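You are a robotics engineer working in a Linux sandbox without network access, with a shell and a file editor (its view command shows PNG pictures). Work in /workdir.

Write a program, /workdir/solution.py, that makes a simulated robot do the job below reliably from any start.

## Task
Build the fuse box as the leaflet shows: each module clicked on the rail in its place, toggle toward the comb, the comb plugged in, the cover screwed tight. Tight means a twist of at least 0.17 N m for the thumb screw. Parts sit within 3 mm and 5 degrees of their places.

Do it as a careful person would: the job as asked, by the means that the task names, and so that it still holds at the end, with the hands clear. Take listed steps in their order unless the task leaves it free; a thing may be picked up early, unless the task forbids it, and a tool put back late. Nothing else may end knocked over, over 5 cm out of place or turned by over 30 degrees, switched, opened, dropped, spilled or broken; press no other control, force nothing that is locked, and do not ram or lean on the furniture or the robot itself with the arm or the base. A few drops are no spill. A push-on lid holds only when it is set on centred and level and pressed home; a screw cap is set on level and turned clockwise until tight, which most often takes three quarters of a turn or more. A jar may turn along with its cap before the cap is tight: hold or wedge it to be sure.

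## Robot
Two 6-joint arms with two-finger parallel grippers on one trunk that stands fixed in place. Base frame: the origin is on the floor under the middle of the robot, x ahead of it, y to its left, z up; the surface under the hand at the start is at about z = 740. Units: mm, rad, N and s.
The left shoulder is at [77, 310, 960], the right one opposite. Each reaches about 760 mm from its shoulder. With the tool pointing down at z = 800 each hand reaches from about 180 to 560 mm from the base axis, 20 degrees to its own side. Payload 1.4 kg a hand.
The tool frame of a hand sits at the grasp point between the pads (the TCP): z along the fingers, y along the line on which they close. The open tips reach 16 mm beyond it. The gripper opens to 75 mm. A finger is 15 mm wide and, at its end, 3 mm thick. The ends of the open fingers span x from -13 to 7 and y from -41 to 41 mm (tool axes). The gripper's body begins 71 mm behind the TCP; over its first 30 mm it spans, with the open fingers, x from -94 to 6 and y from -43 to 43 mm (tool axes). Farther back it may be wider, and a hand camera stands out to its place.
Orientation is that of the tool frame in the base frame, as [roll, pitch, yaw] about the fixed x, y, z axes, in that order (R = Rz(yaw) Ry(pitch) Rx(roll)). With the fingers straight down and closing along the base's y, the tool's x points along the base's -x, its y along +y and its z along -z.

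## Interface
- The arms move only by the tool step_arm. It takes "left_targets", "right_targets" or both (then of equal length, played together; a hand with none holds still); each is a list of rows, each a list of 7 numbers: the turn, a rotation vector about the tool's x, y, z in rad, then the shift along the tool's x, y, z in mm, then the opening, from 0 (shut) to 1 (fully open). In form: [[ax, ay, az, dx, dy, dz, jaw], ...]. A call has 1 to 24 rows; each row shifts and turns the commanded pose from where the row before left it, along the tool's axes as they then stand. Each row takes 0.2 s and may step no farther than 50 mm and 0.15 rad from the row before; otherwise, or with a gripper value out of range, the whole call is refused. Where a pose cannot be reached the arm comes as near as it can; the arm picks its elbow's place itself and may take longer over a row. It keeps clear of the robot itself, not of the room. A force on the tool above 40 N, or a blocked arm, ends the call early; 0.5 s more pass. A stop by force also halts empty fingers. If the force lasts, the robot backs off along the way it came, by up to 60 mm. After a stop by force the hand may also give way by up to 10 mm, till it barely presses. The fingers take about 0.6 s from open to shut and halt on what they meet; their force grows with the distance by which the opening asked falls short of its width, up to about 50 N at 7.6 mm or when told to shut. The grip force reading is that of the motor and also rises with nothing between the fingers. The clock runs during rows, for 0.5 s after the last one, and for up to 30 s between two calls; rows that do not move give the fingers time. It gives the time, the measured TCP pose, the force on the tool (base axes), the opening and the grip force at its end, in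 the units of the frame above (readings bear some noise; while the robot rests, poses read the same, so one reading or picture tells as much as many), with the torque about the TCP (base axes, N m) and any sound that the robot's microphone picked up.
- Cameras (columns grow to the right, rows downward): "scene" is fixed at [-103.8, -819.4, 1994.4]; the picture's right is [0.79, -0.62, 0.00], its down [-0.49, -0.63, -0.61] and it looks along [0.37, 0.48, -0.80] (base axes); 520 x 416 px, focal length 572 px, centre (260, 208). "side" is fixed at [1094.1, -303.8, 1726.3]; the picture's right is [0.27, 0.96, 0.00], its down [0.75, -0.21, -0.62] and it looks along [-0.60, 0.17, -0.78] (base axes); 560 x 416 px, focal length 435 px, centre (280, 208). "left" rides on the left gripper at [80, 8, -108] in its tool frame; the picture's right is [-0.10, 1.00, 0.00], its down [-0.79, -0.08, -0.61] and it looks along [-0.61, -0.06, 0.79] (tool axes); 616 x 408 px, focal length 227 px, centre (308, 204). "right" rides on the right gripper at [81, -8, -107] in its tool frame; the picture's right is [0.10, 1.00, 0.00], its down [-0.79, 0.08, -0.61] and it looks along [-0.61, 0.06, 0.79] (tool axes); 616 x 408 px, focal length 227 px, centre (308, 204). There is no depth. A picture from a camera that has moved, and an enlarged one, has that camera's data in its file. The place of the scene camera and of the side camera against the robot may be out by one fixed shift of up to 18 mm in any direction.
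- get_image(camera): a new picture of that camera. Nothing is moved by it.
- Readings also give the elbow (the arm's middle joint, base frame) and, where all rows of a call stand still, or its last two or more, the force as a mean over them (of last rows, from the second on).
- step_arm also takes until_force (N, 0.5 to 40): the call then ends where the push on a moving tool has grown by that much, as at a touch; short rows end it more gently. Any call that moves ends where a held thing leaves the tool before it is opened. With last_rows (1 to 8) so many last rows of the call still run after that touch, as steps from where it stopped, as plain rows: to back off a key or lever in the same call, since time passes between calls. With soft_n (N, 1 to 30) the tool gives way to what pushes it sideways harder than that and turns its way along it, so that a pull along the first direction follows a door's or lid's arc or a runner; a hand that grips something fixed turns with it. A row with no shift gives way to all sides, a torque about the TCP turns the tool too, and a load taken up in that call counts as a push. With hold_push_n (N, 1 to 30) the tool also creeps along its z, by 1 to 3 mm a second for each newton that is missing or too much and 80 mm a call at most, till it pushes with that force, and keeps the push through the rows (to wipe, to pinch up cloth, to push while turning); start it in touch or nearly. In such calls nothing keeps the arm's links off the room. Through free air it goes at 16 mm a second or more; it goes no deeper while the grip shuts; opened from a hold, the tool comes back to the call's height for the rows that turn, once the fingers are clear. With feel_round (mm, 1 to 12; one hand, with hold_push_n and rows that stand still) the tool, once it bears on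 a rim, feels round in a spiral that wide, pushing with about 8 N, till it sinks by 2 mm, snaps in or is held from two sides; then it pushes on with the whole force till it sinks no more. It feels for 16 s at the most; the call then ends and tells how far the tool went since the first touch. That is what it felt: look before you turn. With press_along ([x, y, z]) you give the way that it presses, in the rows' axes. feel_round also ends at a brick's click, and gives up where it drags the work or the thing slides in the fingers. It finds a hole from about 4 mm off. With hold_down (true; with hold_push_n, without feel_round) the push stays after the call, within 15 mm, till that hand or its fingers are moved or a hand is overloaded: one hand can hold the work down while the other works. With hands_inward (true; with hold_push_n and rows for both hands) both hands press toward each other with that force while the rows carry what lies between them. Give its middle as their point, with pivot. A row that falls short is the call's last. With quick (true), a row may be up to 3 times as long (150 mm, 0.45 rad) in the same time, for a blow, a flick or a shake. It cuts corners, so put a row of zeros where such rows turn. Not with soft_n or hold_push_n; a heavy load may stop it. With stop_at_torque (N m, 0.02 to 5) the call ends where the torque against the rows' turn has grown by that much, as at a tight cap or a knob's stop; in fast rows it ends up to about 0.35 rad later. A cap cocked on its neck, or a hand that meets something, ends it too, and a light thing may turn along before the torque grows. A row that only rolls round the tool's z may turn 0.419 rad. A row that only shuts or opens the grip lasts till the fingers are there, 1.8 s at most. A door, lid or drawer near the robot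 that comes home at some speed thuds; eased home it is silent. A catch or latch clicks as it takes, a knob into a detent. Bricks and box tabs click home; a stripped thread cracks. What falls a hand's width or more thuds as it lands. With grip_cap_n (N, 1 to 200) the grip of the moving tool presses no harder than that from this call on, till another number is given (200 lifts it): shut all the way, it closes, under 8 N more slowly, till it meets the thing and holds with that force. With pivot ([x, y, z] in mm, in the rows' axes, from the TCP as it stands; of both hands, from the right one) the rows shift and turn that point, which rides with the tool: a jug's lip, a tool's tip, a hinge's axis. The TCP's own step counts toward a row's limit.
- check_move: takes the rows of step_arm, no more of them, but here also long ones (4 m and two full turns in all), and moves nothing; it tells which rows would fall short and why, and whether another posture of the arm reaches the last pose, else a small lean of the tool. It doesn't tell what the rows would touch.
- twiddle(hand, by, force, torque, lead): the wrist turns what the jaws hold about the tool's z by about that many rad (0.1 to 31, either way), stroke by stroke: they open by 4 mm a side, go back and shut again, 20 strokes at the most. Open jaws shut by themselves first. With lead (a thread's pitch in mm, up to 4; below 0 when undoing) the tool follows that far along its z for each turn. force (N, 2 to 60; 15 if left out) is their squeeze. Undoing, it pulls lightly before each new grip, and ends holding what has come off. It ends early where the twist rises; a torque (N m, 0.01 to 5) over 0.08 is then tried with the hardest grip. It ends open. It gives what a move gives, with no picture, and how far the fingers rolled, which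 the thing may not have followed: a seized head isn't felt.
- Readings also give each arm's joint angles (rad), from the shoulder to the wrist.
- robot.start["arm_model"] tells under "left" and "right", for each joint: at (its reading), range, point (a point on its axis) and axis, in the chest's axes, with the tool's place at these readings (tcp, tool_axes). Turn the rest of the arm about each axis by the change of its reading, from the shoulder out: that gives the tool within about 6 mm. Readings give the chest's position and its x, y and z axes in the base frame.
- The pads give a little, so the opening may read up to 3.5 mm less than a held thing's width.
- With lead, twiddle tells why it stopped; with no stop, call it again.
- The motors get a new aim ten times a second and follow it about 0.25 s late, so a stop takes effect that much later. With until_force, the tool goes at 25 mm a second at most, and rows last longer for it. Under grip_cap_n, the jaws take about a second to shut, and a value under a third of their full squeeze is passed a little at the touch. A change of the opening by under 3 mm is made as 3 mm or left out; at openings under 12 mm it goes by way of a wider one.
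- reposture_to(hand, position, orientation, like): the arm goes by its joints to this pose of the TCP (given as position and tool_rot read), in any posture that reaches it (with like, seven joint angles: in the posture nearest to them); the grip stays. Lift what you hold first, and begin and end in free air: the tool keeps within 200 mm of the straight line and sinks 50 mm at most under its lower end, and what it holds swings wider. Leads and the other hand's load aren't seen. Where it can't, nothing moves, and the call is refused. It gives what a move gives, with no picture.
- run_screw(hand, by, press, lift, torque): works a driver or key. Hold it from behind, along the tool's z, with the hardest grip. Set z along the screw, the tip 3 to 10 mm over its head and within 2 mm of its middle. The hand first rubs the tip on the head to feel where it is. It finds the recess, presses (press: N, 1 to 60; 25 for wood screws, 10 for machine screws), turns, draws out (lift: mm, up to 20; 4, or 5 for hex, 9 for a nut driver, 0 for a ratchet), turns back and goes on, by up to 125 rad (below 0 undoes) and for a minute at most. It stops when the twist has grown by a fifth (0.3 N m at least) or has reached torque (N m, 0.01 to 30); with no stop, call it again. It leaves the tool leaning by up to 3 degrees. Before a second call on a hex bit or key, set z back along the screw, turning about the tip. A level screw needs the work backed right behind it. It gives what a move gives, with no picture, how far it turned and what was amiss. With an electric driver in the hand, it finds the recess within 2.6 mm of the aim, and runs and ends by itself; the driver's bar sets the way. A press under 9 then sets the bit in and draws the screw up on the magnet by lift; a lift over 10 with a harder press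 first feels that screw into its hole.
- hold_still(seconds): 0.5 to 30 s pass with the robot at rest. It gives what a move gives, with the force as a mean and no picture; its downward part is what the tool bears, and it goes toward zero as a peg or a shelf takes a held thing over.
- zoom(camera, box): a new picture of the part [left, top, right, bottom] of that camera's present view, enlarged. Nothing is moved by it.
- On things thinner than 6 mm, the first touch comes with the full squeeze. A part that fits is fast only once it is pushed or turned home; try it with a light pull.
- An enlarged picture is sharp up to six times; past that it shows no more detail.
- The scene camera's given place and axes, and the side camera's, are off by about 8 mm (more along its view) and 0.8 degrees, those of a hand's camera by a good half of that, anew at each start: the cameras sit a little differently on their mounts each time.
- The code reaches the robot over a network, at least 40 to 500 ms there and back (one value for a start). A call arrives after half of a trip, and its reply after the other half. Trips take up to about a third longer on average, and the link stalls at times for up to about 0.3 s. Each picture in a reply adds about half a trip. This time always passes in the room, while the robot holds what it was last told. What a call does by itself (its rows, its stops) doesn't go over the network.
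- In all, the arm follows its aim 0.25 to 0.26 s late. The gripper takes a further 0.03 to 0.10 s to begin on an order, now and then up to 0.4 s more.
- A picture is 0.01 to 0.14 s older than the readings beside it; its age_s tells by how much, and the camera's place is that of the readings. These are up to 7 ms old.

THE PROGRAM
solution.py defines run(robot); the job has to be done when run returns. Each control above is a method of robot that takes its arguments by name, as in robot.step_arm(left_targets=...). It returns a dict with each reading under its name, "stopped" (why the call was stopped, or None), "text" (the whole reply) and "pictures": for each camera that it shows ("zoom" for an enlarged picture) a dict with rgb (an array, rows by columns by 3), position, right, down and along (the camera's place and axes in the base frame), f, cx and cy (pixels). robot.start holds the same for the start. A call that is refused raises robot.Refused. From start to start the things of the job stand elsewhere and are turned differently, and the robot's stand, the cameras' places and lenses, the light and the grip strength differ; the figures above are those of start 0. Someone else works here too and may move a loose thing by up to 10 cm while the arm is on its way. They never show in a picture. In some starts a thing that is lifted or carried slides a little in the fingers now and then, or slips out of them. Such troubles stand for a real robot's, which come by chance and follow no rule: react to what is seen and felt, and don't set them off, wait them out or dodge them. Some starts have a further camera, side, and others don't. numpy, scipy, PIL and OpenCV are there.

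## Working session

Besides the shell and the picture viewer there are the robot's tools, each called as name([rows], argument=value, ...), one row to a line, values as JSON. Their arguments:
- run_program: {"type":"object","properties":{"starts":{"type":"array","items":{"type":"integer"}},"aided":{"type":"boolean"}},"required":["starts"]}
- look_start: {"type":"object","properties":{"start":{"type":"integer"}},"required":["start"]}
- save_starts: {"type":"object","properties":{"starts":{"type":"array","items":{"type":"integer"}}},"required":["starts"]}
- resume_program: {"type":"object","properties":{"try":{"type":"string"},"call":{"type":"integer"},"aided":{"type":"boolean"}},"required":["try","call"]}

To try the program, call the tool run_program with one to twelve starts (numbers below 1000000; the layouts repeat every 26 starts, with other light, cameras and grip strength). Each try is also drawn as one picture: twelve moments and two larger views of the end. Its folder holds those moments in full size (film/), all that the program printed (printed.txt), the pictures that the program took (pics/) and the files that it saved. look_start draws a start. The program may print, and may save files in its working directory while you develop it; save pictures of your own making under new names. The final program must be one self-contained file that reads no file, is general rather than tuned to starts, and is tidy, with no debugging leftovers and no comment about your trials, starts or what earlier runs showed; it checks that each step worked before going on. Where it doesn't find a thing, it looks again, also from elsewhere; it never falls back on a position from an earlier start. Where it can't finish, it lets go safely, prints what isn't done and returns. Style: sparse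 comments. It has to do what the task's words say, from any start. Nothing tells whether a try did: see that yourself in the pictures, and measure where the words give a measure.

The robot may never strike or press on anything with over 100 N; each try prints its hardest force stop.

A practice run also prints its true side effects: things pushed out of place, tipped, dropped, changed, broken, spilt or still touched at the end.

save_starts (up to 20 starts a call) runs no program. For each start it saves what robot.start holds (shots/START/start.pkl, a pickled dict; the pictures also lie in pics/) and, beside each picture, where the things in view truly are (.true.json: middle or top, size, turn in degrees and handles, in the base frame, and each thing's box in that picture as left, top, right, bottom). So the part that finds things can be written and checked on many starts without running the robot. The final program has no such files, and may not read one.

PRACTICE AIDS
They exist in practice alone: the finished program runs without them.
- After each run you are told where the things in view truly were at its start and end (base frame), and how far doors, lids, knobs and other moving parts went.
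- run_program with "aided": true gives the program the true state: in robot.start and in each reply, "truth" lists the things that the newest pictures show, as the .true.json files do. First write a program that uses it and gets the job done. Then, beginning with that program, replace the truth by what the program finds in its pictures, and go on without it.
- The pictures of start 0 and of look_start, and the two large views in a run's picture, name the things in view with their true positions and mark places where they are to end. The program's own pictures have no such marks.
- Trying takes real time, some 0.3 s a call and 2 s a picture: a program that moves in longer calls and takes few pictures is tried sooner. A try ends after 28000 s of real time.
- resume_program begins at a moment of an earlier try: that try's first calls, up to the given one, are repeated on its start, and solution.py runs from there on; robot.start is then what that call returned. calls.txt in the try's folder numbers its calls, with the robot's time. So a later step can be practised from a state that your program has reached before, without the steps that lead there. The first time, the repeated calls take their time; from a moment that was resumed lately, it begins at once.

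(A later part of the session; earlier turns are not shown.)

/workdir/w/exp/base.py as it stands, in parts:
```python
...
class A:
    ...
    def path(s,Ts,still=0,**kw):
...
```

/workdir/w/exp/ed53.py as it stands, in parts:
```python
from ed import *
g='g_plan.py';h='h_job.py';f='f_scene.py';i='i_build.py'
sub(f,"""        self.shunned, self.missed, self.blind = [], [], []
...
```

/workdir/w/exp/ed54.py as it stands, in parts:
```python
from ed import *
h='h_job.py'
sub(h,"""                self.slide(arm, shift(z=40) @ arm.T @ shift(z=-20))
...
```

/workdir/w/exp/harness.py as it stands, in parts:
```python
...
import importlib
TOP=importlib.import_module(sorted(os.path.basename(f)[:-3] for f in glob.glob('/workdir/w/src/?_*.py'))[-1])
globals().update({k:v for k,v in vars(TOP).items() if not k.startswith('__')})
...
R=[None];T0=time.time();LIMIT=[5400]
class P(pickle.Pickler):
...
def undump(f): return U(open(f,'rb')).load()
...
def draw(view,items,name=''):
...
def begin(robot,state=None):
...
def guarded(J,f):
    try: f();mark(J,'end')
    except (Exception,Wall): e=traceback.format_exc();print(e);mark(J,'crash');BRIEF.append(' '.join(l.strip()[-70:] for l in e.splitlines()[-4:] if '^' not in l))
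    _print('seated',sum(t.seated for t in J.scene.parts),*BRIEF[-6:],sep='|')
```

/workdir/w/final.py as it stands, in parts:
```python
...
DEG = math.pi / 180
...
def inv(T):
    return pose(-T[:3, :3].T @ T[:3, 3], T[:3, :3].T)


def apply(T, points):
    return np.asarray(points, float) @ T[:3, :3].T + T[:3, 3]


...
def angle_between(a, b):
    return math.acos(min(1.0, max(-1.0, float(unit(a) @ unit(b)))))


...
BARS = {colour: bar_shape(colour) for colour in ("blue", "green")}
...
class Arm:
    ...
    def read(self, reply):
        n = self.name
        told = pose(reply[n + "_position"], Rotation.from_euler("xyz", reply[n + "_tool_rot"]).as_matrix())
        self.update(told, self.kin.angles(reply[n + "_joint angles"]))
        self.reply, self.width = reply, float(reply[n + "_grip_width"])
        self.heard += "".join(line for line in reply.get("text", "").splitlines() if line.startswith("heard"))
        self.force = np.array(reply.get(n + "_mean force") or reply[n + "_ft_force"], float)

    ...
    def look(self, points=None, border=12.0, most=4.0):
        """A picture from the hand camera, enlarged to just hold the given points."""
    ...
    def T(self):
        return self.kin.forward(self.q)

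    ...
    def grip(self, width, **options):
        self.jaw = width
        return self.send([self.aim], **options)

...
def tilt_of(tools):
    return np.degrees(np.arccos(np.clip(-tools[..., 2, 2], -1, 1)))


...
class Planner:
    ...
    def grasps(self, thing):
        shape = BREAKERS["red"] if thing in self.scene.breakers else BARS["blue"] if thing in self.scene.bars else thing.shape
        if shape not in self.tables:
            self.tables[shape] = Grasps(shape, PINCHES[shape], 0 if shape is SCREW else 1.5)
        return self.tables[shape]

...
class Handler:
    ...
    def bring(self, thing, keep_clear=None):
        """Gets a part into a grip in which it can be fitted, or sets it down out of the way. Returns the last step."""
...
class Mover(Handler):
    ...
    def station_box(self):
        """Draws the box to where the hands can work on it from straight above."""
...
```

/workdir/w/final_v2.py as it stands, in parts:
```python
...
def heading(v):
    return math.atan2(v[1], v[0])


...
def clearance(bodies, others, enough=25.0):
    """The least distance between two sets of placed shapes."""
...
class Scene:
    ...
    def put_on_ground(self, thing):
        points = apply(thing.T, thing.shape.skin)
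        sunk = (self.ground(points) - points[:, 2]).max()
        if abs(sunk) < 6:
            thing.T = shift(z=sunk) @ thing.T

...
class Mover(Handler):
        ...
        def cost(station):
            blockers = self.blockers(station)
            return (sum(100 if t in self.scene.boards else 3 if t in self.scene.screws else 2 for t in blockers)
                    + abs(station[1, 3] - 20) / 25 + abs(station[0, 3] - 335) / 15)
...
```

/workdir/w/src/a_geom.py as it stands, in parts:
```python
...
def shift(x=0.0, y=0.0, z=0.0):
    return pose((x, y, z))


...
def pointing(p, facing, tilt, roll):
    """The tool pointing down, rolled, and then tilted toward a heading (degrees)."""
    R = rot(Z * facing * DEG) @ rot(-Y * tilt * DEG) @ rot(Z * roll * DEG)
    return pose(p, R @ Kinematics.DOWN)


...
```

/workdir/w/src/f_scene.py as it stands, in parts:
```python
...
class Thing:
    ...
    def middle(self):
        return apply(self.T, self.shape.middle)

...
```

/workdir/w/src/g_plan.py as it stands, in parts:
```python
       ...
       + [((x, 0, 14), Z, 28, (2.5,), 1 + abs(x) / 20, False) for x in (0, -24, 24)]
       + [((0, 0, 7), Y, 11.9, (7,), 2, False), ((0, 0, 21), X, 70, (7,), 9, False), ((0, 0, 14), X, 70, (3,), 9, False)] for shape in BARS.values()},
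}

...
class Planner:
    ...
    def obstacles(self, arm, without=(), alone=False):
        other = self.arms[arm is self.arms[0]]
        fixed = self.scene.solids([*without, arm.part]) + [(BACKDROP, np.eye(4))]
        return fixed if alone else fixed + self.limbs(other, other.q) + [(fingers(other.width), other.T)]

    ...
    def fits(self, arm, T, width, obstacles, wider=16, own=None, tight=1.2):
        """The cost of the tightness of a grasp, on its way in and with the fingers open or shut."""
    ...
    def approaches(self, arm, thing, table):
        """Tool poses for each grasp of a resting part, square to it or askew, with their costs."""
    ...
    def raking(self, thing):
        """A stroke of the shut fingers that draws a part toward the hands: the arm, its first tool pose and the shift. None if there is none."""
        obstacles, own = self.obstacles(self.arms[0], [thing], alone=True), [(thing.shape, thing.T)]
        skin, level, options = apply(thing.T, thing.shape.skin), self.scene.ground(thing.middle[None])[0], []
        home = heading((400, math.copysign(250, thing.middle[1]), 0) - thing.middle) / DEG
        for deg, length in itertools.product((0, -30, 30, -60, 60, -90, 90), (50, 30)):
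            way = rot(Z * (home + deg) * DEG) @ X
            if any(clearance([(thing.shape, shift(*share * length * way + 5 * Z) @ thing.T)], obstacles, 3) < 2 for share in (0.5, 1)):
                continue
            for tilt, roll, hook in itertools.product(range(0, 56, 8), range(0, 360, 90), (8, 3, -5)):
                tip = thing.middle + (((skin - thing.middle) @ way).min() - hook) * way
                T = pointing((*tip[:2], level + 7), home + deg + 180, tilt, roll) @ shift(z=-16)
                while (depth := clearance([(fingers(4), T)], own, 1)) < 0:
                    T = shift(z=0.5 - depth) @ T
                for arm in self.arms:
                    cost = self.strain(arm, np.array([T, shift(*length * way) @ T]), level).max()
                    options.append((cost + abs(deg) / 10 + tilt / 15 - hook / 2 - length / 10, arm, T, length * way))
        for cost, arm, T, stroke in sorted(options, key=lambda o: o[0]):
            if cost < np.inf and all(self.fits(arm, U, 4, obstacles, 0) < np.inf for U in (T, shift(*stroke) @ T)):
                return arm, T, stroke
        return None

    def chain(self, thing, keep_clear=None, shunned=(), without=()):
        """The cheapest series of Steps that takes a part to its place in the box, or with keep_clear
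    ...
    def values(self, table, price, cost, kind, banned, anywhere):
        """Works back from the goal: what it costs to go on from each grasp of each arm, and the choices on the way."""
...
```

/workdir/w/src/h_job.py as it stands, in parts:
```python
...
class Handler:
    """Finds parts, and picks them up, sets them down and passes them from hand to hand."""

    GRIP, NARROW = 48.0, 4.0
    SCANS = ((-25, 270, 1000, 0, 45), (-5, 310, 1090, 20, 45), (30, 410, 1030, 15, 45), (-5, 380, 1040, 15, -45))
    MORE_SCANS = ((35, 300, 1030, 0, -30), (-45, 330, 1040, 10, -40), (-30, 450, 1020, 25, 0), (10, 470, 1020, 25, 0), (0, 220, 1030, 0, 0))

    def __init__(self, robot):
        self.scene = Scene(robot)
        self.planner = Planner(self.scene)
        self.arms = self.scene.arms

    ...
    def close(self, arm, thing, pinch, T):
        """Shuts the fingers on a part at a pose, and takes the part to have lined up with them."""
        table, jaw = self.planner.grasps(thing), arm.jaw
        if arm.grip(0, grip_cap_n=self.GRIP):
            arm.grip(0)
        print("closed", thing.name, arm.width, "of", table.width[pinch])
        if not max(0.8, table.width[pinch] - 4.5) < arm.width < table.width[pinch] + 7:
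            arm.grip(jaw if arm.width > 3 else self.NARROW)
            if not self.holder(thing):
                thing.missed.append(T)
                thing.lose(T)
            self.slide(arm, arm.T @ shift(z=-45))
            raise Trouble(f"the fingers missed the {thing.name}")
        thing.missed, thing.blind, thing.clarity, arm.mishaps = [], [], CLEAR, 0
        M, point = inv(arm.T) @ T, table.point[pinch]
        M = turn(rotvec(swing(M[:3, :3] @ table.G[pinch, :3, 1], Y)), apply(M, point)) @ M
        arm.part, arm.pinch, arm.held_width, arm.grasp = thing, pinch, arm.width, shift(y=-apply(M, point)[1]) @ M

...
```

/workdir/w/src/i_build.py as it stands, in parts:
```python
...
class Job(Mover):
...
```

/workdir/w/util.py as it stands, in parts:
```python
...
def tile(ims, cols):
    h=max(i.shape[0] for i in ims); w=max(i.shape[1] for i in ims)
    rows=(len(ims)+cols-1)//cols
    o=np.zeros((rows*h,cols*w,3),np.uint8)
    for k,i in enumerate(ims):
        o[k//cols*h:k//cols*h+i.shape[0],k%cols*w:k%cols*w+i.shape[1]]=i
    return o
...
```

View /workdir/w/o.png

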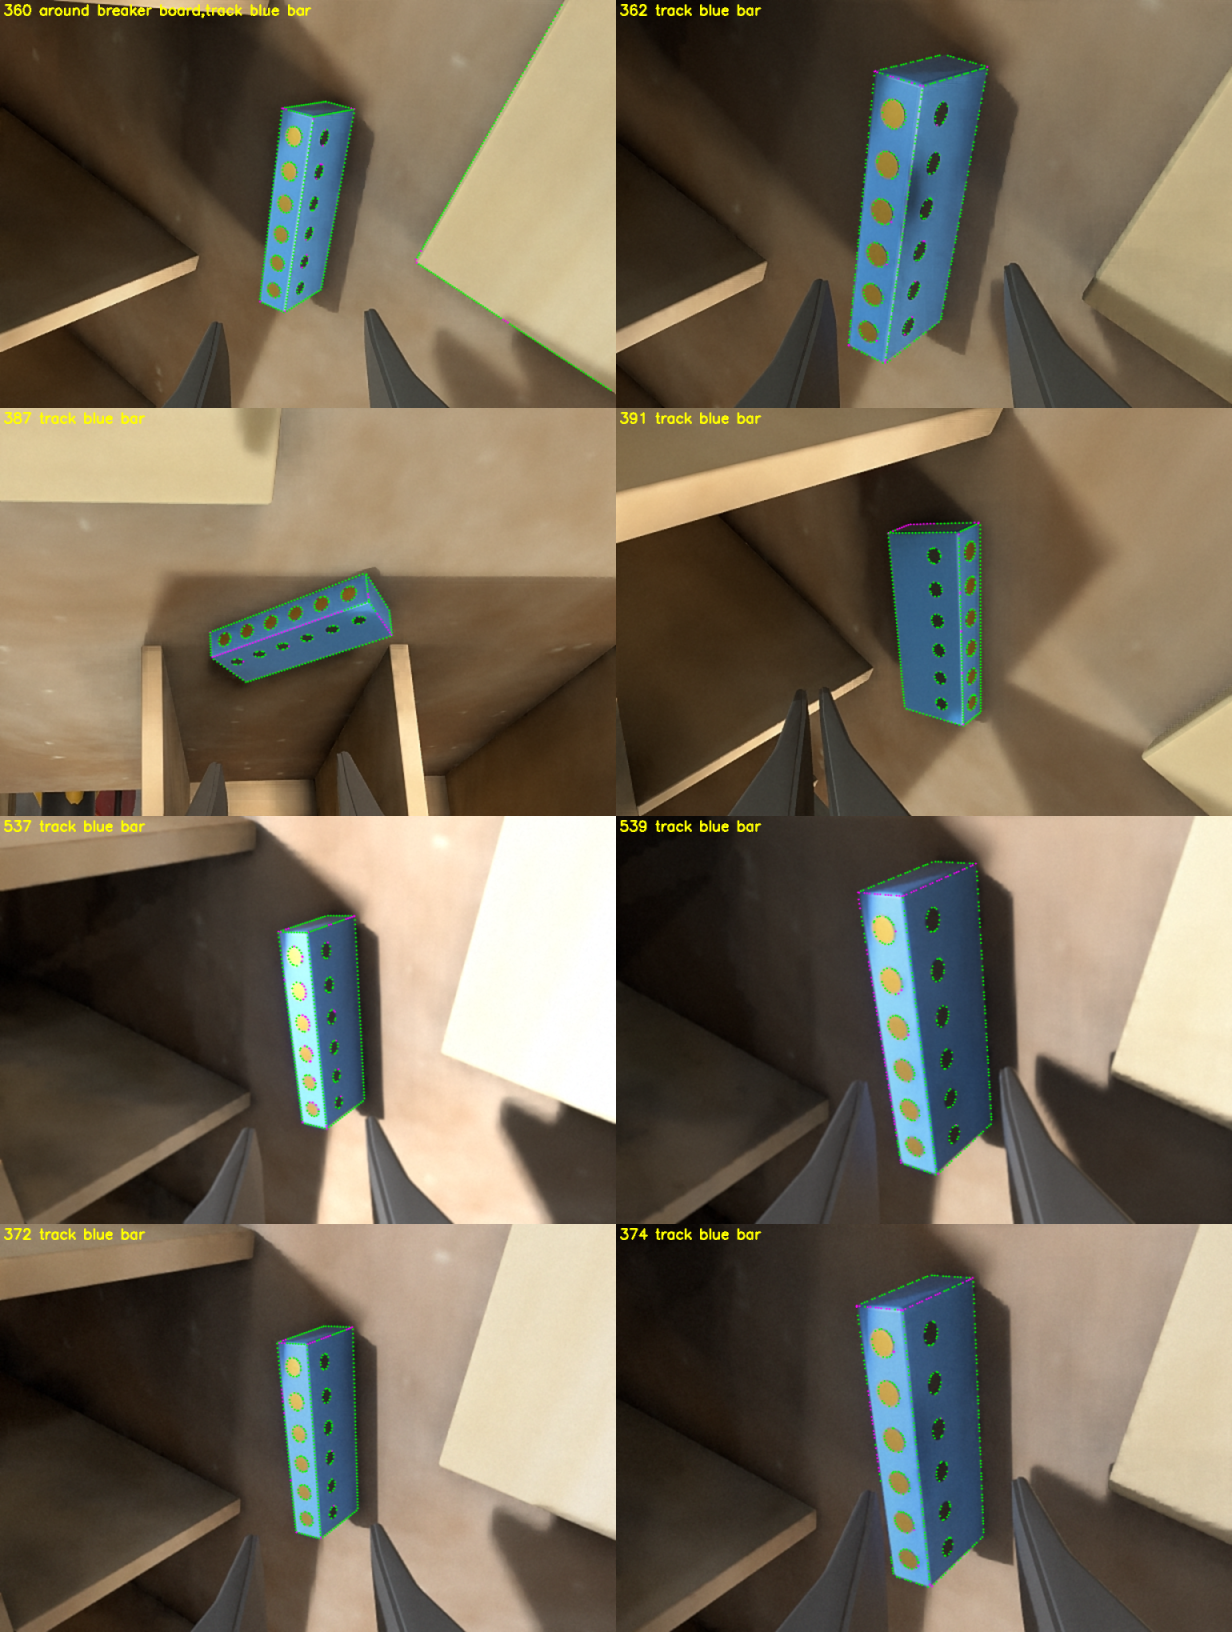

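```bash
cd /workdir; grep -n "BACKDROP" w/src/c_models.py; cat > solution.py <<'E'
import sys;sys.path.insert(0,'/workdir/w/exp')
from harness import *
def run(robot):
    J=begin(robot,'056_start82/state340');S=J.scene;bar=S.bars[0]
    def shot(arm,name):
        v=arm.look(apply(arm.T,[(0,0,0)]),55,4);cv2.imwrite(f'x{R[0].n}_{name}.png',draw(v,[(bar.shape,bar.T,[])],name)[...,::-1])
    cl,cr=Job.close,Job.creep
    def creep(s,arm,T,mm=5.0):
        cr(s,arm,T,mm)
        if np.linalg.norm(arm.T[:3,3]-bar.middle)<40: shot(arm,'creep')
    def close(s,arm,thing,pinch,T):
        tb=s.planner.grasps(thing);print('pinch',tb.point[pinch],tb.shallow[pinch],'tool in bar',(inv(T)@arm.T).round(2).tolist(),'tilt',tilt_of(arm.T),'jaw',arm.jaw)
        shot(arm,'at')
        for w in (23,19,15):
            arm.grip(w);shot(arm,f'w{w}')
        cl(s,arm,thing,pinch,T);shot(arm,'shut')
    Job.close,Job.creep=close,creep
    guarded(J,lambda:(J.station_box(),J.bring(bar)))
E
```

```text
92:BACKDROP = Shape([block((785, 900), 1200, (TABLE, 1300), "any")])
```

resume_program(try="056_start82", call=340)

```text
start 82: the program ran to its end; ended at 603 s after 42 calls; force stops 0; side effects: fb bar0 is still touched; picture: runs/057_start82/film.png
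truly, at the start (base frame, mm): fuse box middle [670.0, -120.0, 785.0], turned -90.0 degrees; neutral bar middle [742.0, 405.0, 754.0], turned -76.0 degrees; earth bar middle [615.0, 123.0, 754.0], turned -57.0 degrees; busbar comb middle [462.0, -179.0, 749.0], turned 84.0 degrees; fuse box cover middle [560.0, -567.0, 788.0], turned -176.0 degrees; earth leakage module middle [497.0, 48.0, 758.0], turned -128.0 degrees; rail breaker middle [459.0, 220.0, 792.0], turned -89.0 degrees; rail breaker middle [458.0, 364.0, 792.0], turned -89.0 degrees; rail breaker middle [576.0, 269.0, 792.0], turned -89.0 degrees; rail breaker middle [576.0, 221.0, 792.0], turned -89.0 degrees; rail breaker middle [458.0, 316.0, 792.0], turned -89.0 degrees; rail breaker middle [459.0, 268.0, 792.0], turned -89.0 degrees; thumb screw middle [387.0, -103.0, 755.0], turned 95.0 degrees; thumb screw middle [387.0, -213.0, 755.0], turned 146.0 degrees; breaker board middle [554.0, 293.0, 749.0], turned -89.0 degrees
truly, at the end (base frame, mm): fuse box middle [350.0, -6.0, 785.0], turned -94.0 degrees; neutral bar middle [743.0, 403.0, 788.0], turned -60.0 degrees; earth bar middle [615.0, 123.0, 754.0], turned -57.0 degrees; busbar comb middle [335.0, -278.0, 749.0], turned -1.0 degrees; fuse box cover middle [560.0, -567.0, 788.0], turned -176.0 degrees; earth leakage module middle [353.0, 469.0, 758.0], turned -82.0 degrees; rail breaker middle [459.0, 220.0, 792.0], turned -89.0 degrees; rail breaker middle [458.0, 364.0, 792.0], turned -89.0 degrees; rail breaker middle [576.0, 269.0, 792.0], turned -89.0 degrees; rail breaker middle [576.0, 221.0, 792.0], turned -89.0 degrees; rail breaker middle [458.0, 316.0, 792.0], turned -89.0 degrees; rail breaker middle [459.0, 268.0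, 792.0], turned -89.0 degrees; thumb screw middle [346.0, 232.0, 755.0], turned 141.0 degrees; thumb screw middle [348.0, 349.0, 755.0], turned 149.0 degrees; breaker board middle [554.0, 293.0, 749.0], turned -89.0 degrees; cover board middle [548.0, -464.0, 754.0], turned -79.0 degrees
seated|0
```

```bash
cd /workdir/runs/057_start82; cut -c1-260 log.txt; cd /workdir/w; python3 - <<'E'
import glob,cv2
from util import tile
F=sorted(glob.glob('/workdir/runs/057_start82/x*.png'))
cv2.imwrite('o.png',tile([cv2.resize(cv2.imread(f),(500,331),interpolation=cv2.INTER_AREA) for f in F],3))
E
```

```text
[340] resume gap left 0.84 4.0
[340] resume gap right 2.02 4.2
[340] box at [340.6  -6.2] -92.99 station [335.  20.]
[342] box left 0.7 off [-1.4 -1.5  1.3 -5.5  2.5  1.4]
[346] box wall 3.4
[355] box left 0.71 off [  1.5  -3.    1.4  -2.6  -0.9 -10.1]
[355] box at [337.1   2.3] -92.57 station [335.  20.]
[355] chain blue bar ['left 11.9 fit']
[360] around breaker board 0.46 177 0.03 [-3.8 -2.3 -0.5]
[360] track blue bar 0.7 [-2.1 -1.1 -5.4] z 734.7
[362] track blue bar 0.72 [0.2 0.2 0.3] z 735.0
[370] at grasp [-0.3 -0.1  0.4 -0.1  0.1 -0. ]
[370] pinch [ 0  0 17] 0 tool in bar [[-0.97, -0.23, -0.04, 1.96], [-0.16, 0.81, -0.56, 6.68], [0.16, -0.54, -0.83, 26.23], [0.0, 0.0, 0.0, 1.0]] tilt 34.89 jaw 35.9
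[378] closed blue bar 11.2 of 11.9
[382] held blue bar 0.28 0.63 [-6.8  0.2  4.3  0.1 -4.1  0.1]
[382] chain blue bar ['left 11.9 fit']
[382] == STATE end t 602.5 cpu 6.43 wall 434.24
```

View /workdir/w/o.png

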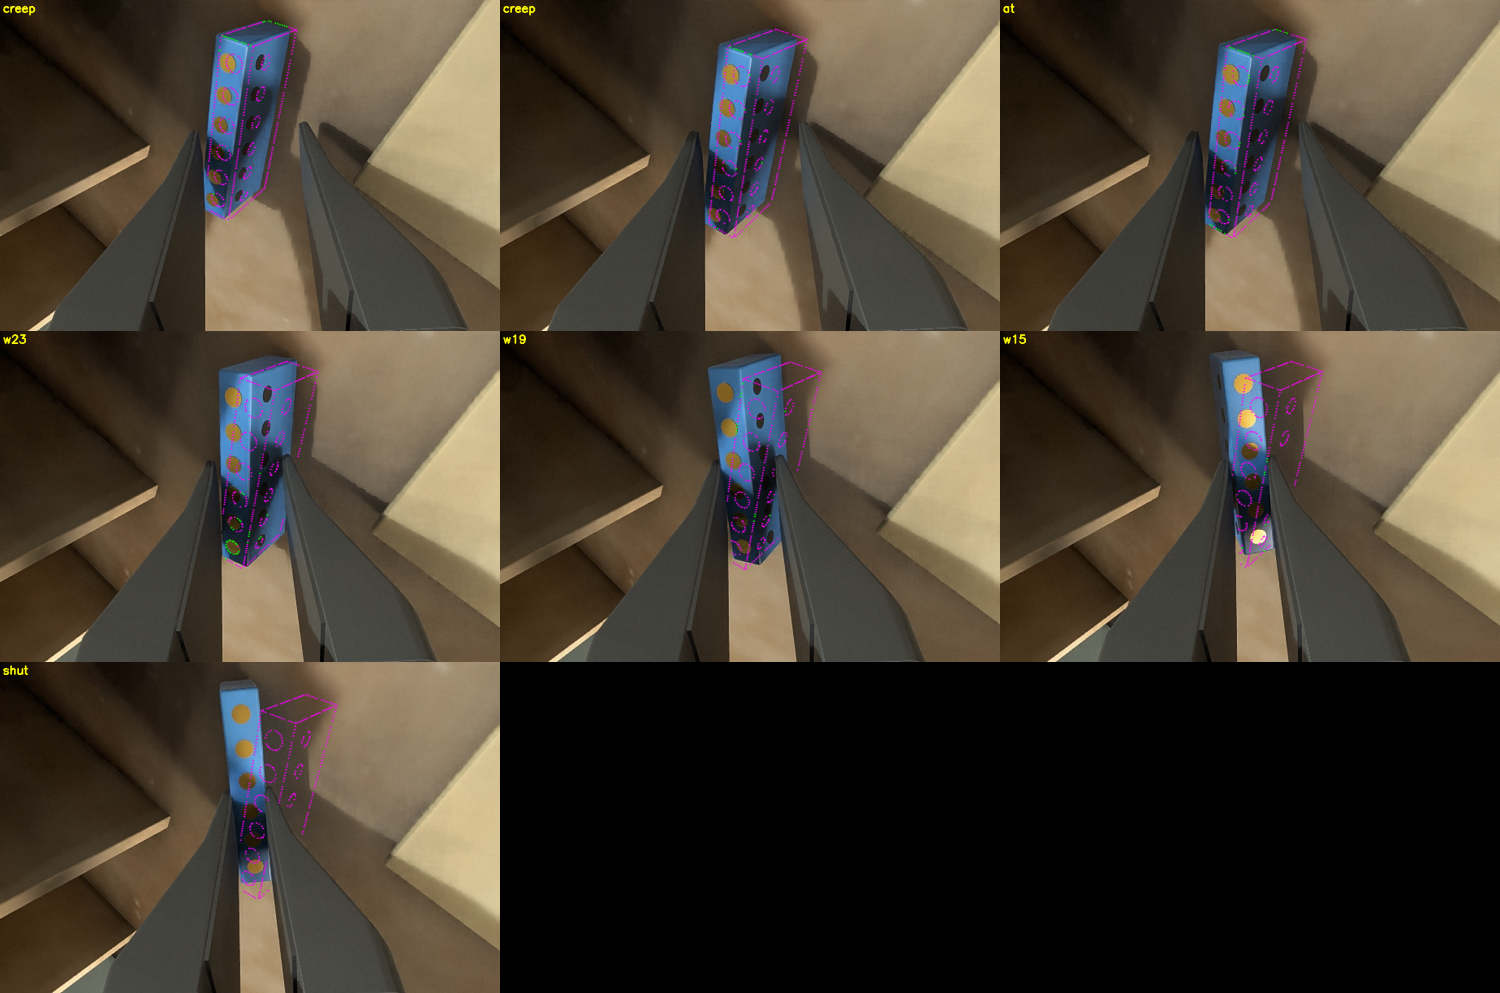

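```bash
cd /workdir; python3 - <<'E'
def sub(f,a,b):
    f='/workdir/w/src/'+f;s=open(f).read();assert s.count(a)==1,(f,a,s.count(a));open(f,'w').write(s.replace(a,b))
sub('h_job.py','''        if arm.grip(0, grip_cap_n=self.GRIP):
''','''        if angle_between(arm.T[:3, 1], T[:3, :3] @ table.G[pinch, :3, 1]) > self.ASKEW:  # the part needs time to turn into line
            for width in np.arange(jaw - 4, max(12, table.width[pinch] + 2), -4):
                arm.grip(float(width))
        if arm.grip(0, grip_cap_n=self.GRIP):
''')
sub('h_job.py','GRIP, NARROW = 48.0, 4.0','GRIP, NARROW, ASKEW = 48.0, 4.0, 15 * DEG')
E
echo 0 > w/count.txt; cat > solution.py <<'E'
import sys;sys.path.insert(0,'/workdir/w/exp')
from harness import *
def run(robot):
    k=int(open('/workdir/w/count.txt').read());open('/workdir/w/count.txt','w').write(str(k+1))
    J=begin(robot,'056_start82/state340');S=J.scene;bar=S.bars[0]
    if k%2: J.ASKEW=9
    BRIEF.append('fast' if k%2 else 'slow')
    def f():
        J.station=S.box.T
        try: J.bring(bar);BRIEF.append('held')
        except Trouble as e: BRIEF.append(str(e))
    guarded(J,f)
E
```

```text
(no output)
```

resume_program(try="056_start82", call=340)

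```text
start 82: the program ran to its end; ended at 572 s after 20 calls; force stops 0; side effects: fb bar0 is still touched; picture: runs/058_start82/film.png
truly, at the start (base frame, mm): fuse box middle [670.0, -120.0, 785.0], turned -90.0 degrees; neutral bar middle [742.0, 405.0, 754.0], turned -76.0 degrees; earth bar middle [615.0, 123.0, 754.0], turned -57.0 degrees; busbar comb middle [462.0, -179.0, 749.0], turned 84.0 degrees; fuse box cover middle [560.0, -567.0, 788.0], turned -176.0 degrees; earth leakage module middle [497.0, 48.0, 758.0], turned -128.0 degrees; rail breaker middle [459.0, 220.0, 792.0], turned -89.0 degrees; rail breaker middle [458.0, 364.0, 792.0], turned -89.0 degrees; rail breaker middle [576.0, 269.0, 792.0], turned -89.0 degrees; rail breaker middle [576.0, 221.0, 792.0], turned -89.0 degrees; rail breaker middle [458.0, 316.0, 792.0], turned -89.0 degrees; rail breaker middle [459.0, 268.0, 792.0], turned -89.0 degrees; thumb screw middle [387.0, -103.0, 755.0], turned 95.0 degrees; thumb screw middle [387.0, -213.0, 755.0], turned 146.0 degrees; breaker board middle [554.0, 293.0, 749.0], turned -89.0 degrees
truly, at the end (base frame, mm): fuse box middle [353.0, -14.0, 785.0], turned -94.0 degrees; neutral bar middle [736.0, 401.0, 786.0], turned -61.0 degrees; earth bar middle [615.0, 123.0, 754.0], turned -57.0 degrees; busbar comb middle [335.0, -278.0, 749.0], turned -1.0 degrees; fuse box cover middle [560.0, -567.0, 788.0], turned -176.0 degrees; earth leakage module middle [353.0, 469.0, 758.0], turned -82.0 degrees; rail breaker middle [459.0, 220.0, 792.0], turned -89.0 degrees; rail breaker middle [458.0, 364.0, 792.0], turned -89.0 degrees; rail breaker middle [576.0, 269.0, 792.0], turned -89.0 degrees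; rail breaker middle [576.0, 221.0, 792.0], turned -89.0 degrees; rail breaker middle [458.0, 316.0, 792.0], turned -89.0 degrees; rail breaker middle [459.0, 268.0, 792.0], turned -89.0 degrees; thumb screw middle [346.0, 232.0, 755.0], turned 141.0 degrees; thumb screw middle [348.0, 349.0, 755.0], turned 149.0 degrees; breaker board middle [554.0, 293.0, 749.0], turned -89.0 degrees; cover board middle [548.0, -464.0, 754.0], turned -79.0 degrees
seated|0|slow|held
```

resume_program(try="056_start82", call=340)

```text
start 82: the program ran to its end; ended at 572 s after 18 calls; force stops 0; side effects: fb bar0 is still touched; picture: runs/059_start82/film.png
truly, at the start (base frame, mm): fuse box middle [670.0, -120.0, 785.0], turned -90.0 degrees; neutral bar middle [742.0, 405.0, 754.0], turned -76.0 degrees; earth bar middle [615.0, 123.0, 754.0], turned -57.0 degrees; busbar comb middle [462.0, -179.0, 749.0], turned 84.0 degrees; fuse box cover middle [560.0, -567.0, 788.0], turned -176.0 degrees; earth leakage module middle [497.0, 48.0, 758.0], turned -128.0 degrees; rail breaker middle [459.0, 220.0, 792.0], turned -89.0 degrees; rail breaker middle [458.0, 364.0, 792.0], turned -89.0 degrees; rail breaker middle [576.0, 269.0, 792.0], turned -89.0 degrees; rail breaker middle [576.0, 221.0, 792.0], turned -89.0 degrees; rail breaker middle [458.0, 316.0, 792.0], turned -89.0 degrees; rail breaker middle [459.0, 268.0, 792.0], turned -89.0 degrees; thumb screw middle [387.0, -103.0, 755.0], turned 95.0 degrees; thumb screw middle [387.0, -213.0, 755.0], turned 146.0 degrees; breaker board middle [554.0, 293.0, 749.0], turned -89.0 degrees
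truly, at the end (base frame, mm): fuse box middle [353.0, -14.0, 785.0], turned -94.0 degrees; neutral bar middle [741.0, 404.0, 785.0], turned -60.0 degrees; earth bar middle [615.0, 123.0, 754.0], turned -57.0 degrees; busbar comb middle [335.0, -278.0, 749.0], turned -1.0 degrees; fuse box cover middle [560.0, -567.0, 788.0], turned -176.0 degrees; earth leakage module middle [353.0, 469.0, 758.0], turned -82.0 degrees; rail breaker middle [459.0, 220.0, 792.0], turned -89.0 degrees; rail breaker middle [458.0, 364.0, 792.0], turned -89.0 degrees; rail breaker middle [576.0, 269.0, 792.0], turned -89.0 degrees; rail breaker middle [576.0, 221.0, 792.0], turned -89.0 degrees; rail breaker middle [458.0, 316.0, 792.0], turned -89.0 degrees; rail breaker middle [459.0, 268.0, 792.0], turned -89.0 degrees; thumb screw middle [346.0, 232.0, 755.0], turned 141.0 degrees; thumb screw middle [348.0, 349.0, 755.0], turned 149.0 degrees; breaker board middle [554.0, 293.0, 749.0], turned -89.0 degrees; cover board middle [548.0, -464.0, 754.0], turned -79.0 degrees
seated|0|fast|held
```

```bash
cd /workdir; sed -n 365,369p runs/056_start82/calls.txt; sed -n 543,547p runs/056_start56/calls.txt; cat > solution.py <<'E'
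import cv2, numpy as np
def run(robot):
    ims=[]
    def shot(): ims.append(cv2.resize(np.asarray(robot.zoom(camera='left',box=[220,130,396,247])['pictures']['zoom']['rgb']),(380,252)))
    def jaw(w,**k): return robot.step_arm(left_targets=[[0,0,0,0,0,0,w/75]],**k)
    w=robot.start['left_grip_width'];shot()
    for x in np.arange(w-4,14,-4): jaw(float(x));shot()
    r=jaw(0,grip_cap_n=48);shot();print('from',w,'closed',r['left_grip_width'])
    ims=([ims[0]]+ims[-3:])
    cv2.imwrite('x.png',np.hstack(ims)[...,::-1])
E
```

```text
365 612.0 s step_arm
366 613.2 s step_arm
367 614.9 s step_arm
368 616.5 s step_arm
369 617.5 s step_arm
543 805.0 s step_arm
544 806.2 s step_arm
545 807.5 s step_arm
546 808.9 s step_arm
547 809.7 s step_arm
```

resume_program(try="056_start82", call=367)

```text
start 82: the program ran to its end; ended at 623 s after 13 calls; force stops 0; side effects: fb bar0 is still touched; picture: runs/060_start82/film.png
truly, at the start (base frame, mm): fuse box middle [670.0, -120.0, 785.0], turned -90.0 degrees; neutral bar middle [742.0, 405.0, 754.0], turned -76.0 degrees; earth bar middle [615.0, 123.0, 754.0], turned -57.0 degrees; busbar comb middle [462.0, -179.0, 749.0], turned 84.0 degrees; fuse box cover middle [560.0, -567.0, 788.0], turned -176.0 degrees; earth leakage module middle [497.0, 48.0, 758.0], turned -128.0 degrees; rail breaker middle [459.0, 220.0, 792.0], turned -89.0 degrees; rail breaker middle [458.0, 364.0, 792.0], turned -89.0 degrees; rail breaker middle [576.0, 269.0, 792.0], turned -89.0 degrees; rail breaker middle [576.0, 221.0, 792.0], turned -89.0 degrees; rail breaker middle [458.0, 316.0, 792.0], turned -89.0 degrees; rail breaker middle [459.0, 268.0, 792.0], turned -89.0 degrees; thumb screw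 middle [387.0, -103.0, 755.0], turned 95.0 degrees; thumb screw middle [387.0, -213.0, 755.0], turned 146.0 degrees; breaker board middle [554.0, 293.0, 749.0], turned -89.0 degrees
truly, at the end (base frame, mm): fuse box middle [349.0, -3.0, 785.0], turned -94.0 degrees; neutral bar middle [744.0, 403.0, 754.0], turned -60.0 degrees; earth bar middle [615.0, 123.0, 754.0], turned -57.0 degrees; busbar comb middle [335.0, -278.0, 749.0], turned -1.0 degrees; fuse box cover middle [560.0, -567.0, 788.0], turned -176.0 degrees; earth leakage module middle [353.0, 469.0, 758.0], turned -82.0 degrees; rail breaker middle [459.0, 220.0, 792.0], turned -89.0 degrees; rail breaker middle [458.0, 364.0, 792.0], turned -89.0 degrees; rail breaker middle [576.0, 269.0, 792.0], turned -89.0 degrees; rail breaker middle [576.0, 221.0, 792.0], turned -89.0 degrees; rail breaker middle [458.0, 316.0, 792.0], turned -89.0 degrees; rail breaker middle [459.0, 268.0, 792.0], turned -89.0 degrees; thumb screw middle [346.0, 232.0, 755.0], turned 141.0 degrees; thumb screw middle [348.0, 349.0, 755.0], turned 149.0 degrees; breaker board middle [554.0, 293.0, 749.0], turned -89.0 degrees; cover board middle [548.0, -464.0, 754.0], turned -79.0 degrees
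from 36.5 closed 11.2
```

resume_program(try="056_start56", call=545)

```text
start 56: the program ran to its end; ended at 814 s after 9 calls; force stops 0; side effects: fb bar0 is still touched; picture: runs/061_start56/film.png
truly, at the start (base frame, mm): fuse box middle [670.0, -120.0, 785.0], turned -90.0 degrees; neutral bar middle [742.0, 405.0, 754.0], turned -76.0 degrees; earth bar middle [615.0, 123.0, 754.0], turned -57.0 degrees; busbar comb middle [462.0, -179.0, 749.0], turned 84.0 degrees; fuse box cover middle [560.0, -567.0, 788.0], turned -176.0 degrees; earth leakage module middle [497.0, 48.0, 758.0], turned -128.0 degrees; rail breaker middle [459.0, 220.0, 792.0], turned -89.0 degrees; rail breaker middle [458.0, 364.0, 792.0], turned -89.0 degrees; rail breaker middle [576.0, 269.0, 792.0], turned -89.0 degrees; rail breaker middle [576.0, 221.0, 792.0], turned -89.0 degrees; rail breaker middle [458.0, 316.0, 792.0], turned -89.0 degrees; rail breaker middle [459.0, 268.0, 792.0], turned -89.0 degrees; thumb screw middle [387.0, -103.0, 755.0], turned 95.0 degrees; thumb screw middle [387.0, -213.0, 755.0], turned 146.0 degrees; cover board middle [548.0, -464.0, 754.0], turned -79.0 degrees; breaker board middle [554.0, 293.0, 749.0], turned -89.0 degrees
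truly, at the end (base frame, mm): fuse box middle [351.0, -7.0, 785.0], turned -94.0 degrees; neutral bar middle [736.0, 402.0, 754.0], turned -74.0 degrees; earth bar middle [615.0, 123.0, 754.0], turned -57.0 degrees; busbar comb middle [336.0, -277.0, 749.0], turned -1.0 degrees; fuse box cover middle [560.0, -567.0, 788.0], turned -176.0 degrees; earth leakage module middle [355.0, 469.0, 758.0], turned -81.0 degrees; rail breaker middle [459.0, 220.0, 792.0], turned -89.0 degrees; rail breaker middle [458.0, 364.0, 792.0], turned -89.0 degrees; rail breaker middle [576.0, 269.0, 792.0], turned -89.0 degrees; rail breaker middle [576.0, 221.0, 792.0], turned -89.0 degrees; rail breaker middle [458.0, 316.0, 792.0], turned -89.0 degrees; rail breaker middle [459.0, 268.0, 792.0], turned -89.0 degrees; thumb screw middle [349.0, 250.0, 752.0], turned 173.0 degrees; thumb screw middle [295.0, 325.0, 752.0], turned -138.0 degrees; breaker board middle [554.0, 293.0, 749.0], turned -89.0 degrees; cover board middle [548.0, -464.0, 754.0], turned -79.0 degrees
from 28.0 closed 11.2
```

```bash
cd /workdir; python3 -c "
import cv2,numpy as np
cv2.imwrite('w/o.png',np.vstack([cv2.imread(f'runs/{r}/x.png') for r in ('060_start82','061_start56')]))"
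```

```text
(no output)
```

View /workdir/w/o.png

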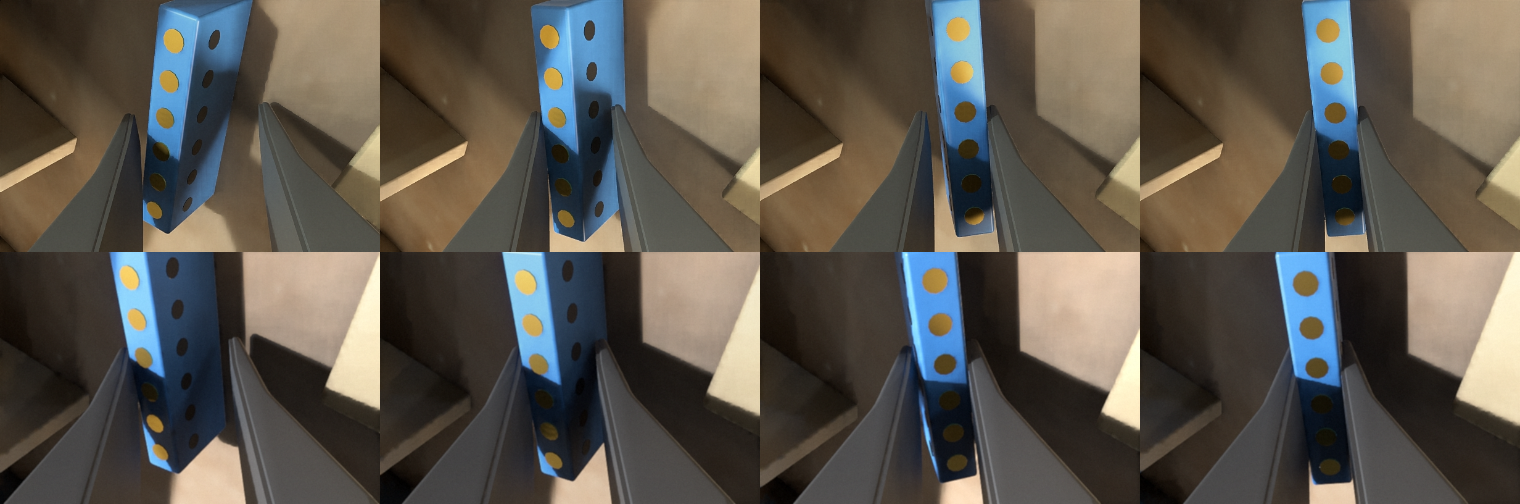

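```bash
cd /workdir/w; cp final_v2.py ../solution.py; cat > exp/lying.py <<'E'
import sys;sys.path[:0]=['/workdir/w/exp','/workdir/w']
from harness import *
import g_plan
for st in ('056_start82/state448','056_start82/state571','056_start56/state629','056_start56/state752'):
    J,n=undump(f'/workdir/runs/{st}.pkl');S=J.scene;P=J.planner;bar=S.bars[0];arm=J.arms[0]
    S.put_on_ground(bar)
    print(st,bar.middle,heading(bar.T[:3,0])/DEG,'board',clearance([(bar.shape,bar.T)],[(S.boards[0].shape,S.boards[0].T)],60))
    for bold in (False,True):
        P.bold=bold;t=time.time()
        tb=P.grasps(bar);tools,cost=P.approaches(arm,bar,tb)
        ob=P.obstacles(arm,[bar],alone=True)
        idx=np.argwhere(np.isfinite(cost))
        ok=[(round(cost[g,v],1),tb.point[g].tolist(),tb.width[g],round(tilt_of(tools[g,v]))) for g,v in idx if np.isfinite(P.fits(arm,tools[g,v],tb.width[g],ob,own=(bar.shape,bar.T)))]
        c=P.chain(bar)
        print('  bold',bold,'grasps',len(tb.G),'reachable',len(idx),'free',len(ok),sorted(ok)[:3],c and [(s.arm.name,s.kind) for s in c],round(time.time()-t,1))
    r=P.raking(bar);print('  rake',r and (r[2],tilt_of(r[1])))
E
python3 exp/lying.py
```

```text
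056_start82/state448 [701.  422.9 746.1] -49.06944476836304 board 5.1768798828125
  bold False grasps 576 reachable 2 free 0 [] None 3.3
  bold True grasps 576 reachable 2 free 0 [] None 0.9
  rake None
056_start82/state571 [701.6 422.2 746.1] -48.98249625165998 board 2.9861068725585938
  bold False grasps 576 reachable 2 free 0 [] None 2.9
  bold True grasps 576 reachable 2 free 0 [] None 1.0
  rake None
056_start56/state629 [708.6 409.6 746.1] -59.142945668706254 board 6.688934326171875
  bold False grasps 576 reachable 1 free 0 [] None 2.9
  bold True grasps 576 reachable 1 free 0 [] None 1.0
  rake None
056_start56/state752 [709.8 408.2 746.1] -59.04161010642943 board 5.8326568603515625
  bold False grasps 576 reachable 1 free 0 [] None 3.0
  bold True grasps 576 reachable 1 free 0 [] None 1.0
  rake None
```

```bash
cd /workdir/w; grep -n "def pointing" -A8 src/a_geom.py src/e_arm.py; python3 - <<'E'
def sub(f,a,b):
    f='/workdir/w/src/'+f;s=open(f).read();assert s.count(a)==1,(f,a,s.count(a));open(f,'w').write(s.replace(a,b))
sub('g_plan.py','''       + [((0, 0, 7), Y, 11.9, (7,), 2, False), ((0, 0, 21), X, 70, (7,), 9, False), ((0, 0, 14), X, 70, (3,), 9, False)] for shape in BARS.values()},
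''','''       + [((x, y, 14), Z, 28, (2,), 5, False) for x in (0, -24, 24) for y in (-3, 3)]
       + [((0, y, 14), X, 70, (3 - abs(y) / 3,), 9 + abs(y), False) for y in (0, -3, 3)]
       + [((0, 0, 7), Y, 11.9, (7,), 2, False), ((0, 0, 21), X, 70, (7,), 9, False)] for shape in BARS.values()},
''')
sub('g_plan.py','''            for tilt, roll, hook in itertools.product(range(0, 56, 8), range(0, 360, 90), (8, 3, -5)):
                tip = thing.middle + (((skin - thing.middle) @ way).min() - hook) * way
                T = pointing((*tip[:2], level + 7), home + deg + 180, tilt, roll) @ shift(z=-16)
''','''            for facing, tilt, roll, hook in itertools.product({home + deg + 180, outward}, range(0, 56, 8), range(0, 360, 90), (8, 3, -5)):
                tip = thing.middle + (((skin - thing.middle) @ way).min() - hook) * way
                T = pointing((*tip[:2], level + 7), facing, tilt, roll) @ shift(z=-16)
''')
sub('g_plan.py','''        for deg, length in itertools.product((0, -30, 30''','''        outward = heading(thing.middle - self.arms[int(thing.middle[1] < 0)].kin.points[0]) / DEG
        for deg, length in itertools.product((0, -30, 30''')
E
python3 exp/lying.py
```

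```text
src/a_geom.py:95:def pointing(p, facing, tilt, roll):
src/a_geom.py-96-    """The tool pointing down, rolled, and then tilted toward a heading (degrees)."""
src/a_geom.py-97-    R = rot(Z * facing * DEG) @ rot(-Y * tilt * DEG) @ rot(Z * roll * DEG)
src/a_geom.py-98-    return pose(p, R @ Kinematics.DOWN)
src/a_geom.py-99-
src/a_geom.py-100-
src/a_geom.py-101-# ---------------------------------------------------------------- kinematics
src/a_geom.py-102-
src/a_geom.py-103-class Kinematics:
056_start82/state448 [701.  422.9 746.1] -49.06944476836304 board 5.1768798828125
  bold False grasps 960 reachable 10 free 1 [(np.float64(33.8), [24, 3, 14], np.float64(28.0), 45)] [('left', np.str_('stand')), ('right', np.str_('air')), ('left', np.str_('fit'))] 4.7
  bold True grasps 960 reachable 10 free 3 [(np.float64(27.8), [-24, 3, 14], np.float64(28.0), 42), (np.float64(32.1), [-24, 3, 14], np.float64(28.0), 45), (np.float64(33.8), [24, 3, 14], np.float64(28.0), 45)] [('left', np.str_('air')), ('right', np.str_('stand')), ('right', np.str_('fit'))] 1.3
  rake (array([ 14.9, -26. ,   0. ]), np.float64(40.00000000000001))
056_start82/state571 [701.6 422.2 746.1] -48.98249625165998 board 2.9861068725585938
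  bold False grasps 960 reachable 10 free 1 [(np.float64(33.9), [24, 3, 14], np.float64(28.0), 45)] [('left', np.str_('stand')), ('right', np.str_('air')), ('left', np.str_('fit'))] 4.8
  bold True grasps 960 reachable 10 free 3 [(np.float64(27.8), [-24, 3, 14], np.float64(28.0), 42), (np.float64(32.1), [-24, 3, 14], np.float64(28.0), 45), (np.float64(33.9), [24, 3, 14], np.float64(28.0), 45)] [('left', np.str_('air')), ('right', np.str_('stand')), ('right', np.str_('fit'))] 1.4
  rake (array([-24.8,  43.4,   0. ]), np.float64(40.00000000000001))
056_start56/state629 [708.6 409.6 746.1] -59.142945668706254 board 6.688934326171875
  bold False grasps 960 reachable 6 free 0 [] None 4.0
  bold True grasps 960 reachable 6 free 0 [] None 1.4
  rake (array([ 23. , -44.4,   0. ]), np.float64(40.00000000000001))
056_start56/state752 [709.8 408.2 746.1] -59.04161010642943 board 5.8326568603515625
  bold False grasps 960 reachable 6 free 0 [] None 4.6
  bold True grasps 960 reachable 6 free 0 [] None 1.2
  rake (array([-22.7,  44.5,   0. ]), np.float64(40.00000000000001))
```

```bash
cd /workdir; ls; ls w; wc -l solution.py w/final*.py; diff -rq w/src w/src_bak11
```

```text
pics
runs
shots
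solution.py
start0
w
__pycache__
a.png
b.png
build.py
c.png
camlist.py
count.txt
exp
final.py
final_v1.py
final_v2.py
k0.py
m.png
o.png
o1.png
o2.png
s.png
show.py
show2.py
show3.py
show4.py
showp.py
src
src_bak1
src_bak10
src_bak11
src_bak2
src_bak3
src_bak4
src_bak5
src_bak6
src_bak7
src_bak8
src_bak9
stub.py
stub_build.py
util.py
v.png
  2997 solution.py
  3028 w/final.py
  2851 w/final_v1.py
  2997 w/final_v2.py
 11873 total
Files w/src/__pycache__/f_scene.cpython-313.pyc and w/src_bak11/__pycache__/f_scene.cpython-313.pyc differ
Files w/src/__pycache__/h_job.cpython-313.pyc and w/src_bak11/__pycache__/h_job.cpython-313.pyc differ
Files w/src/__pycache__/i_build.cpython-313.pyc and w/src_bak11/__pycache__/i_build.cpython-313.pyc differ
Files w/src/f_scene.py and w/src_bak11/f_scene.py differ
Files w/src/g_plan.py and w/src_bak11/g_plan.py differ
Files w/src/h_job.py and w/src_bak11/h_job.py differ
Files w/src/i_build.py and w/src_bak11/i_build.py differ
```

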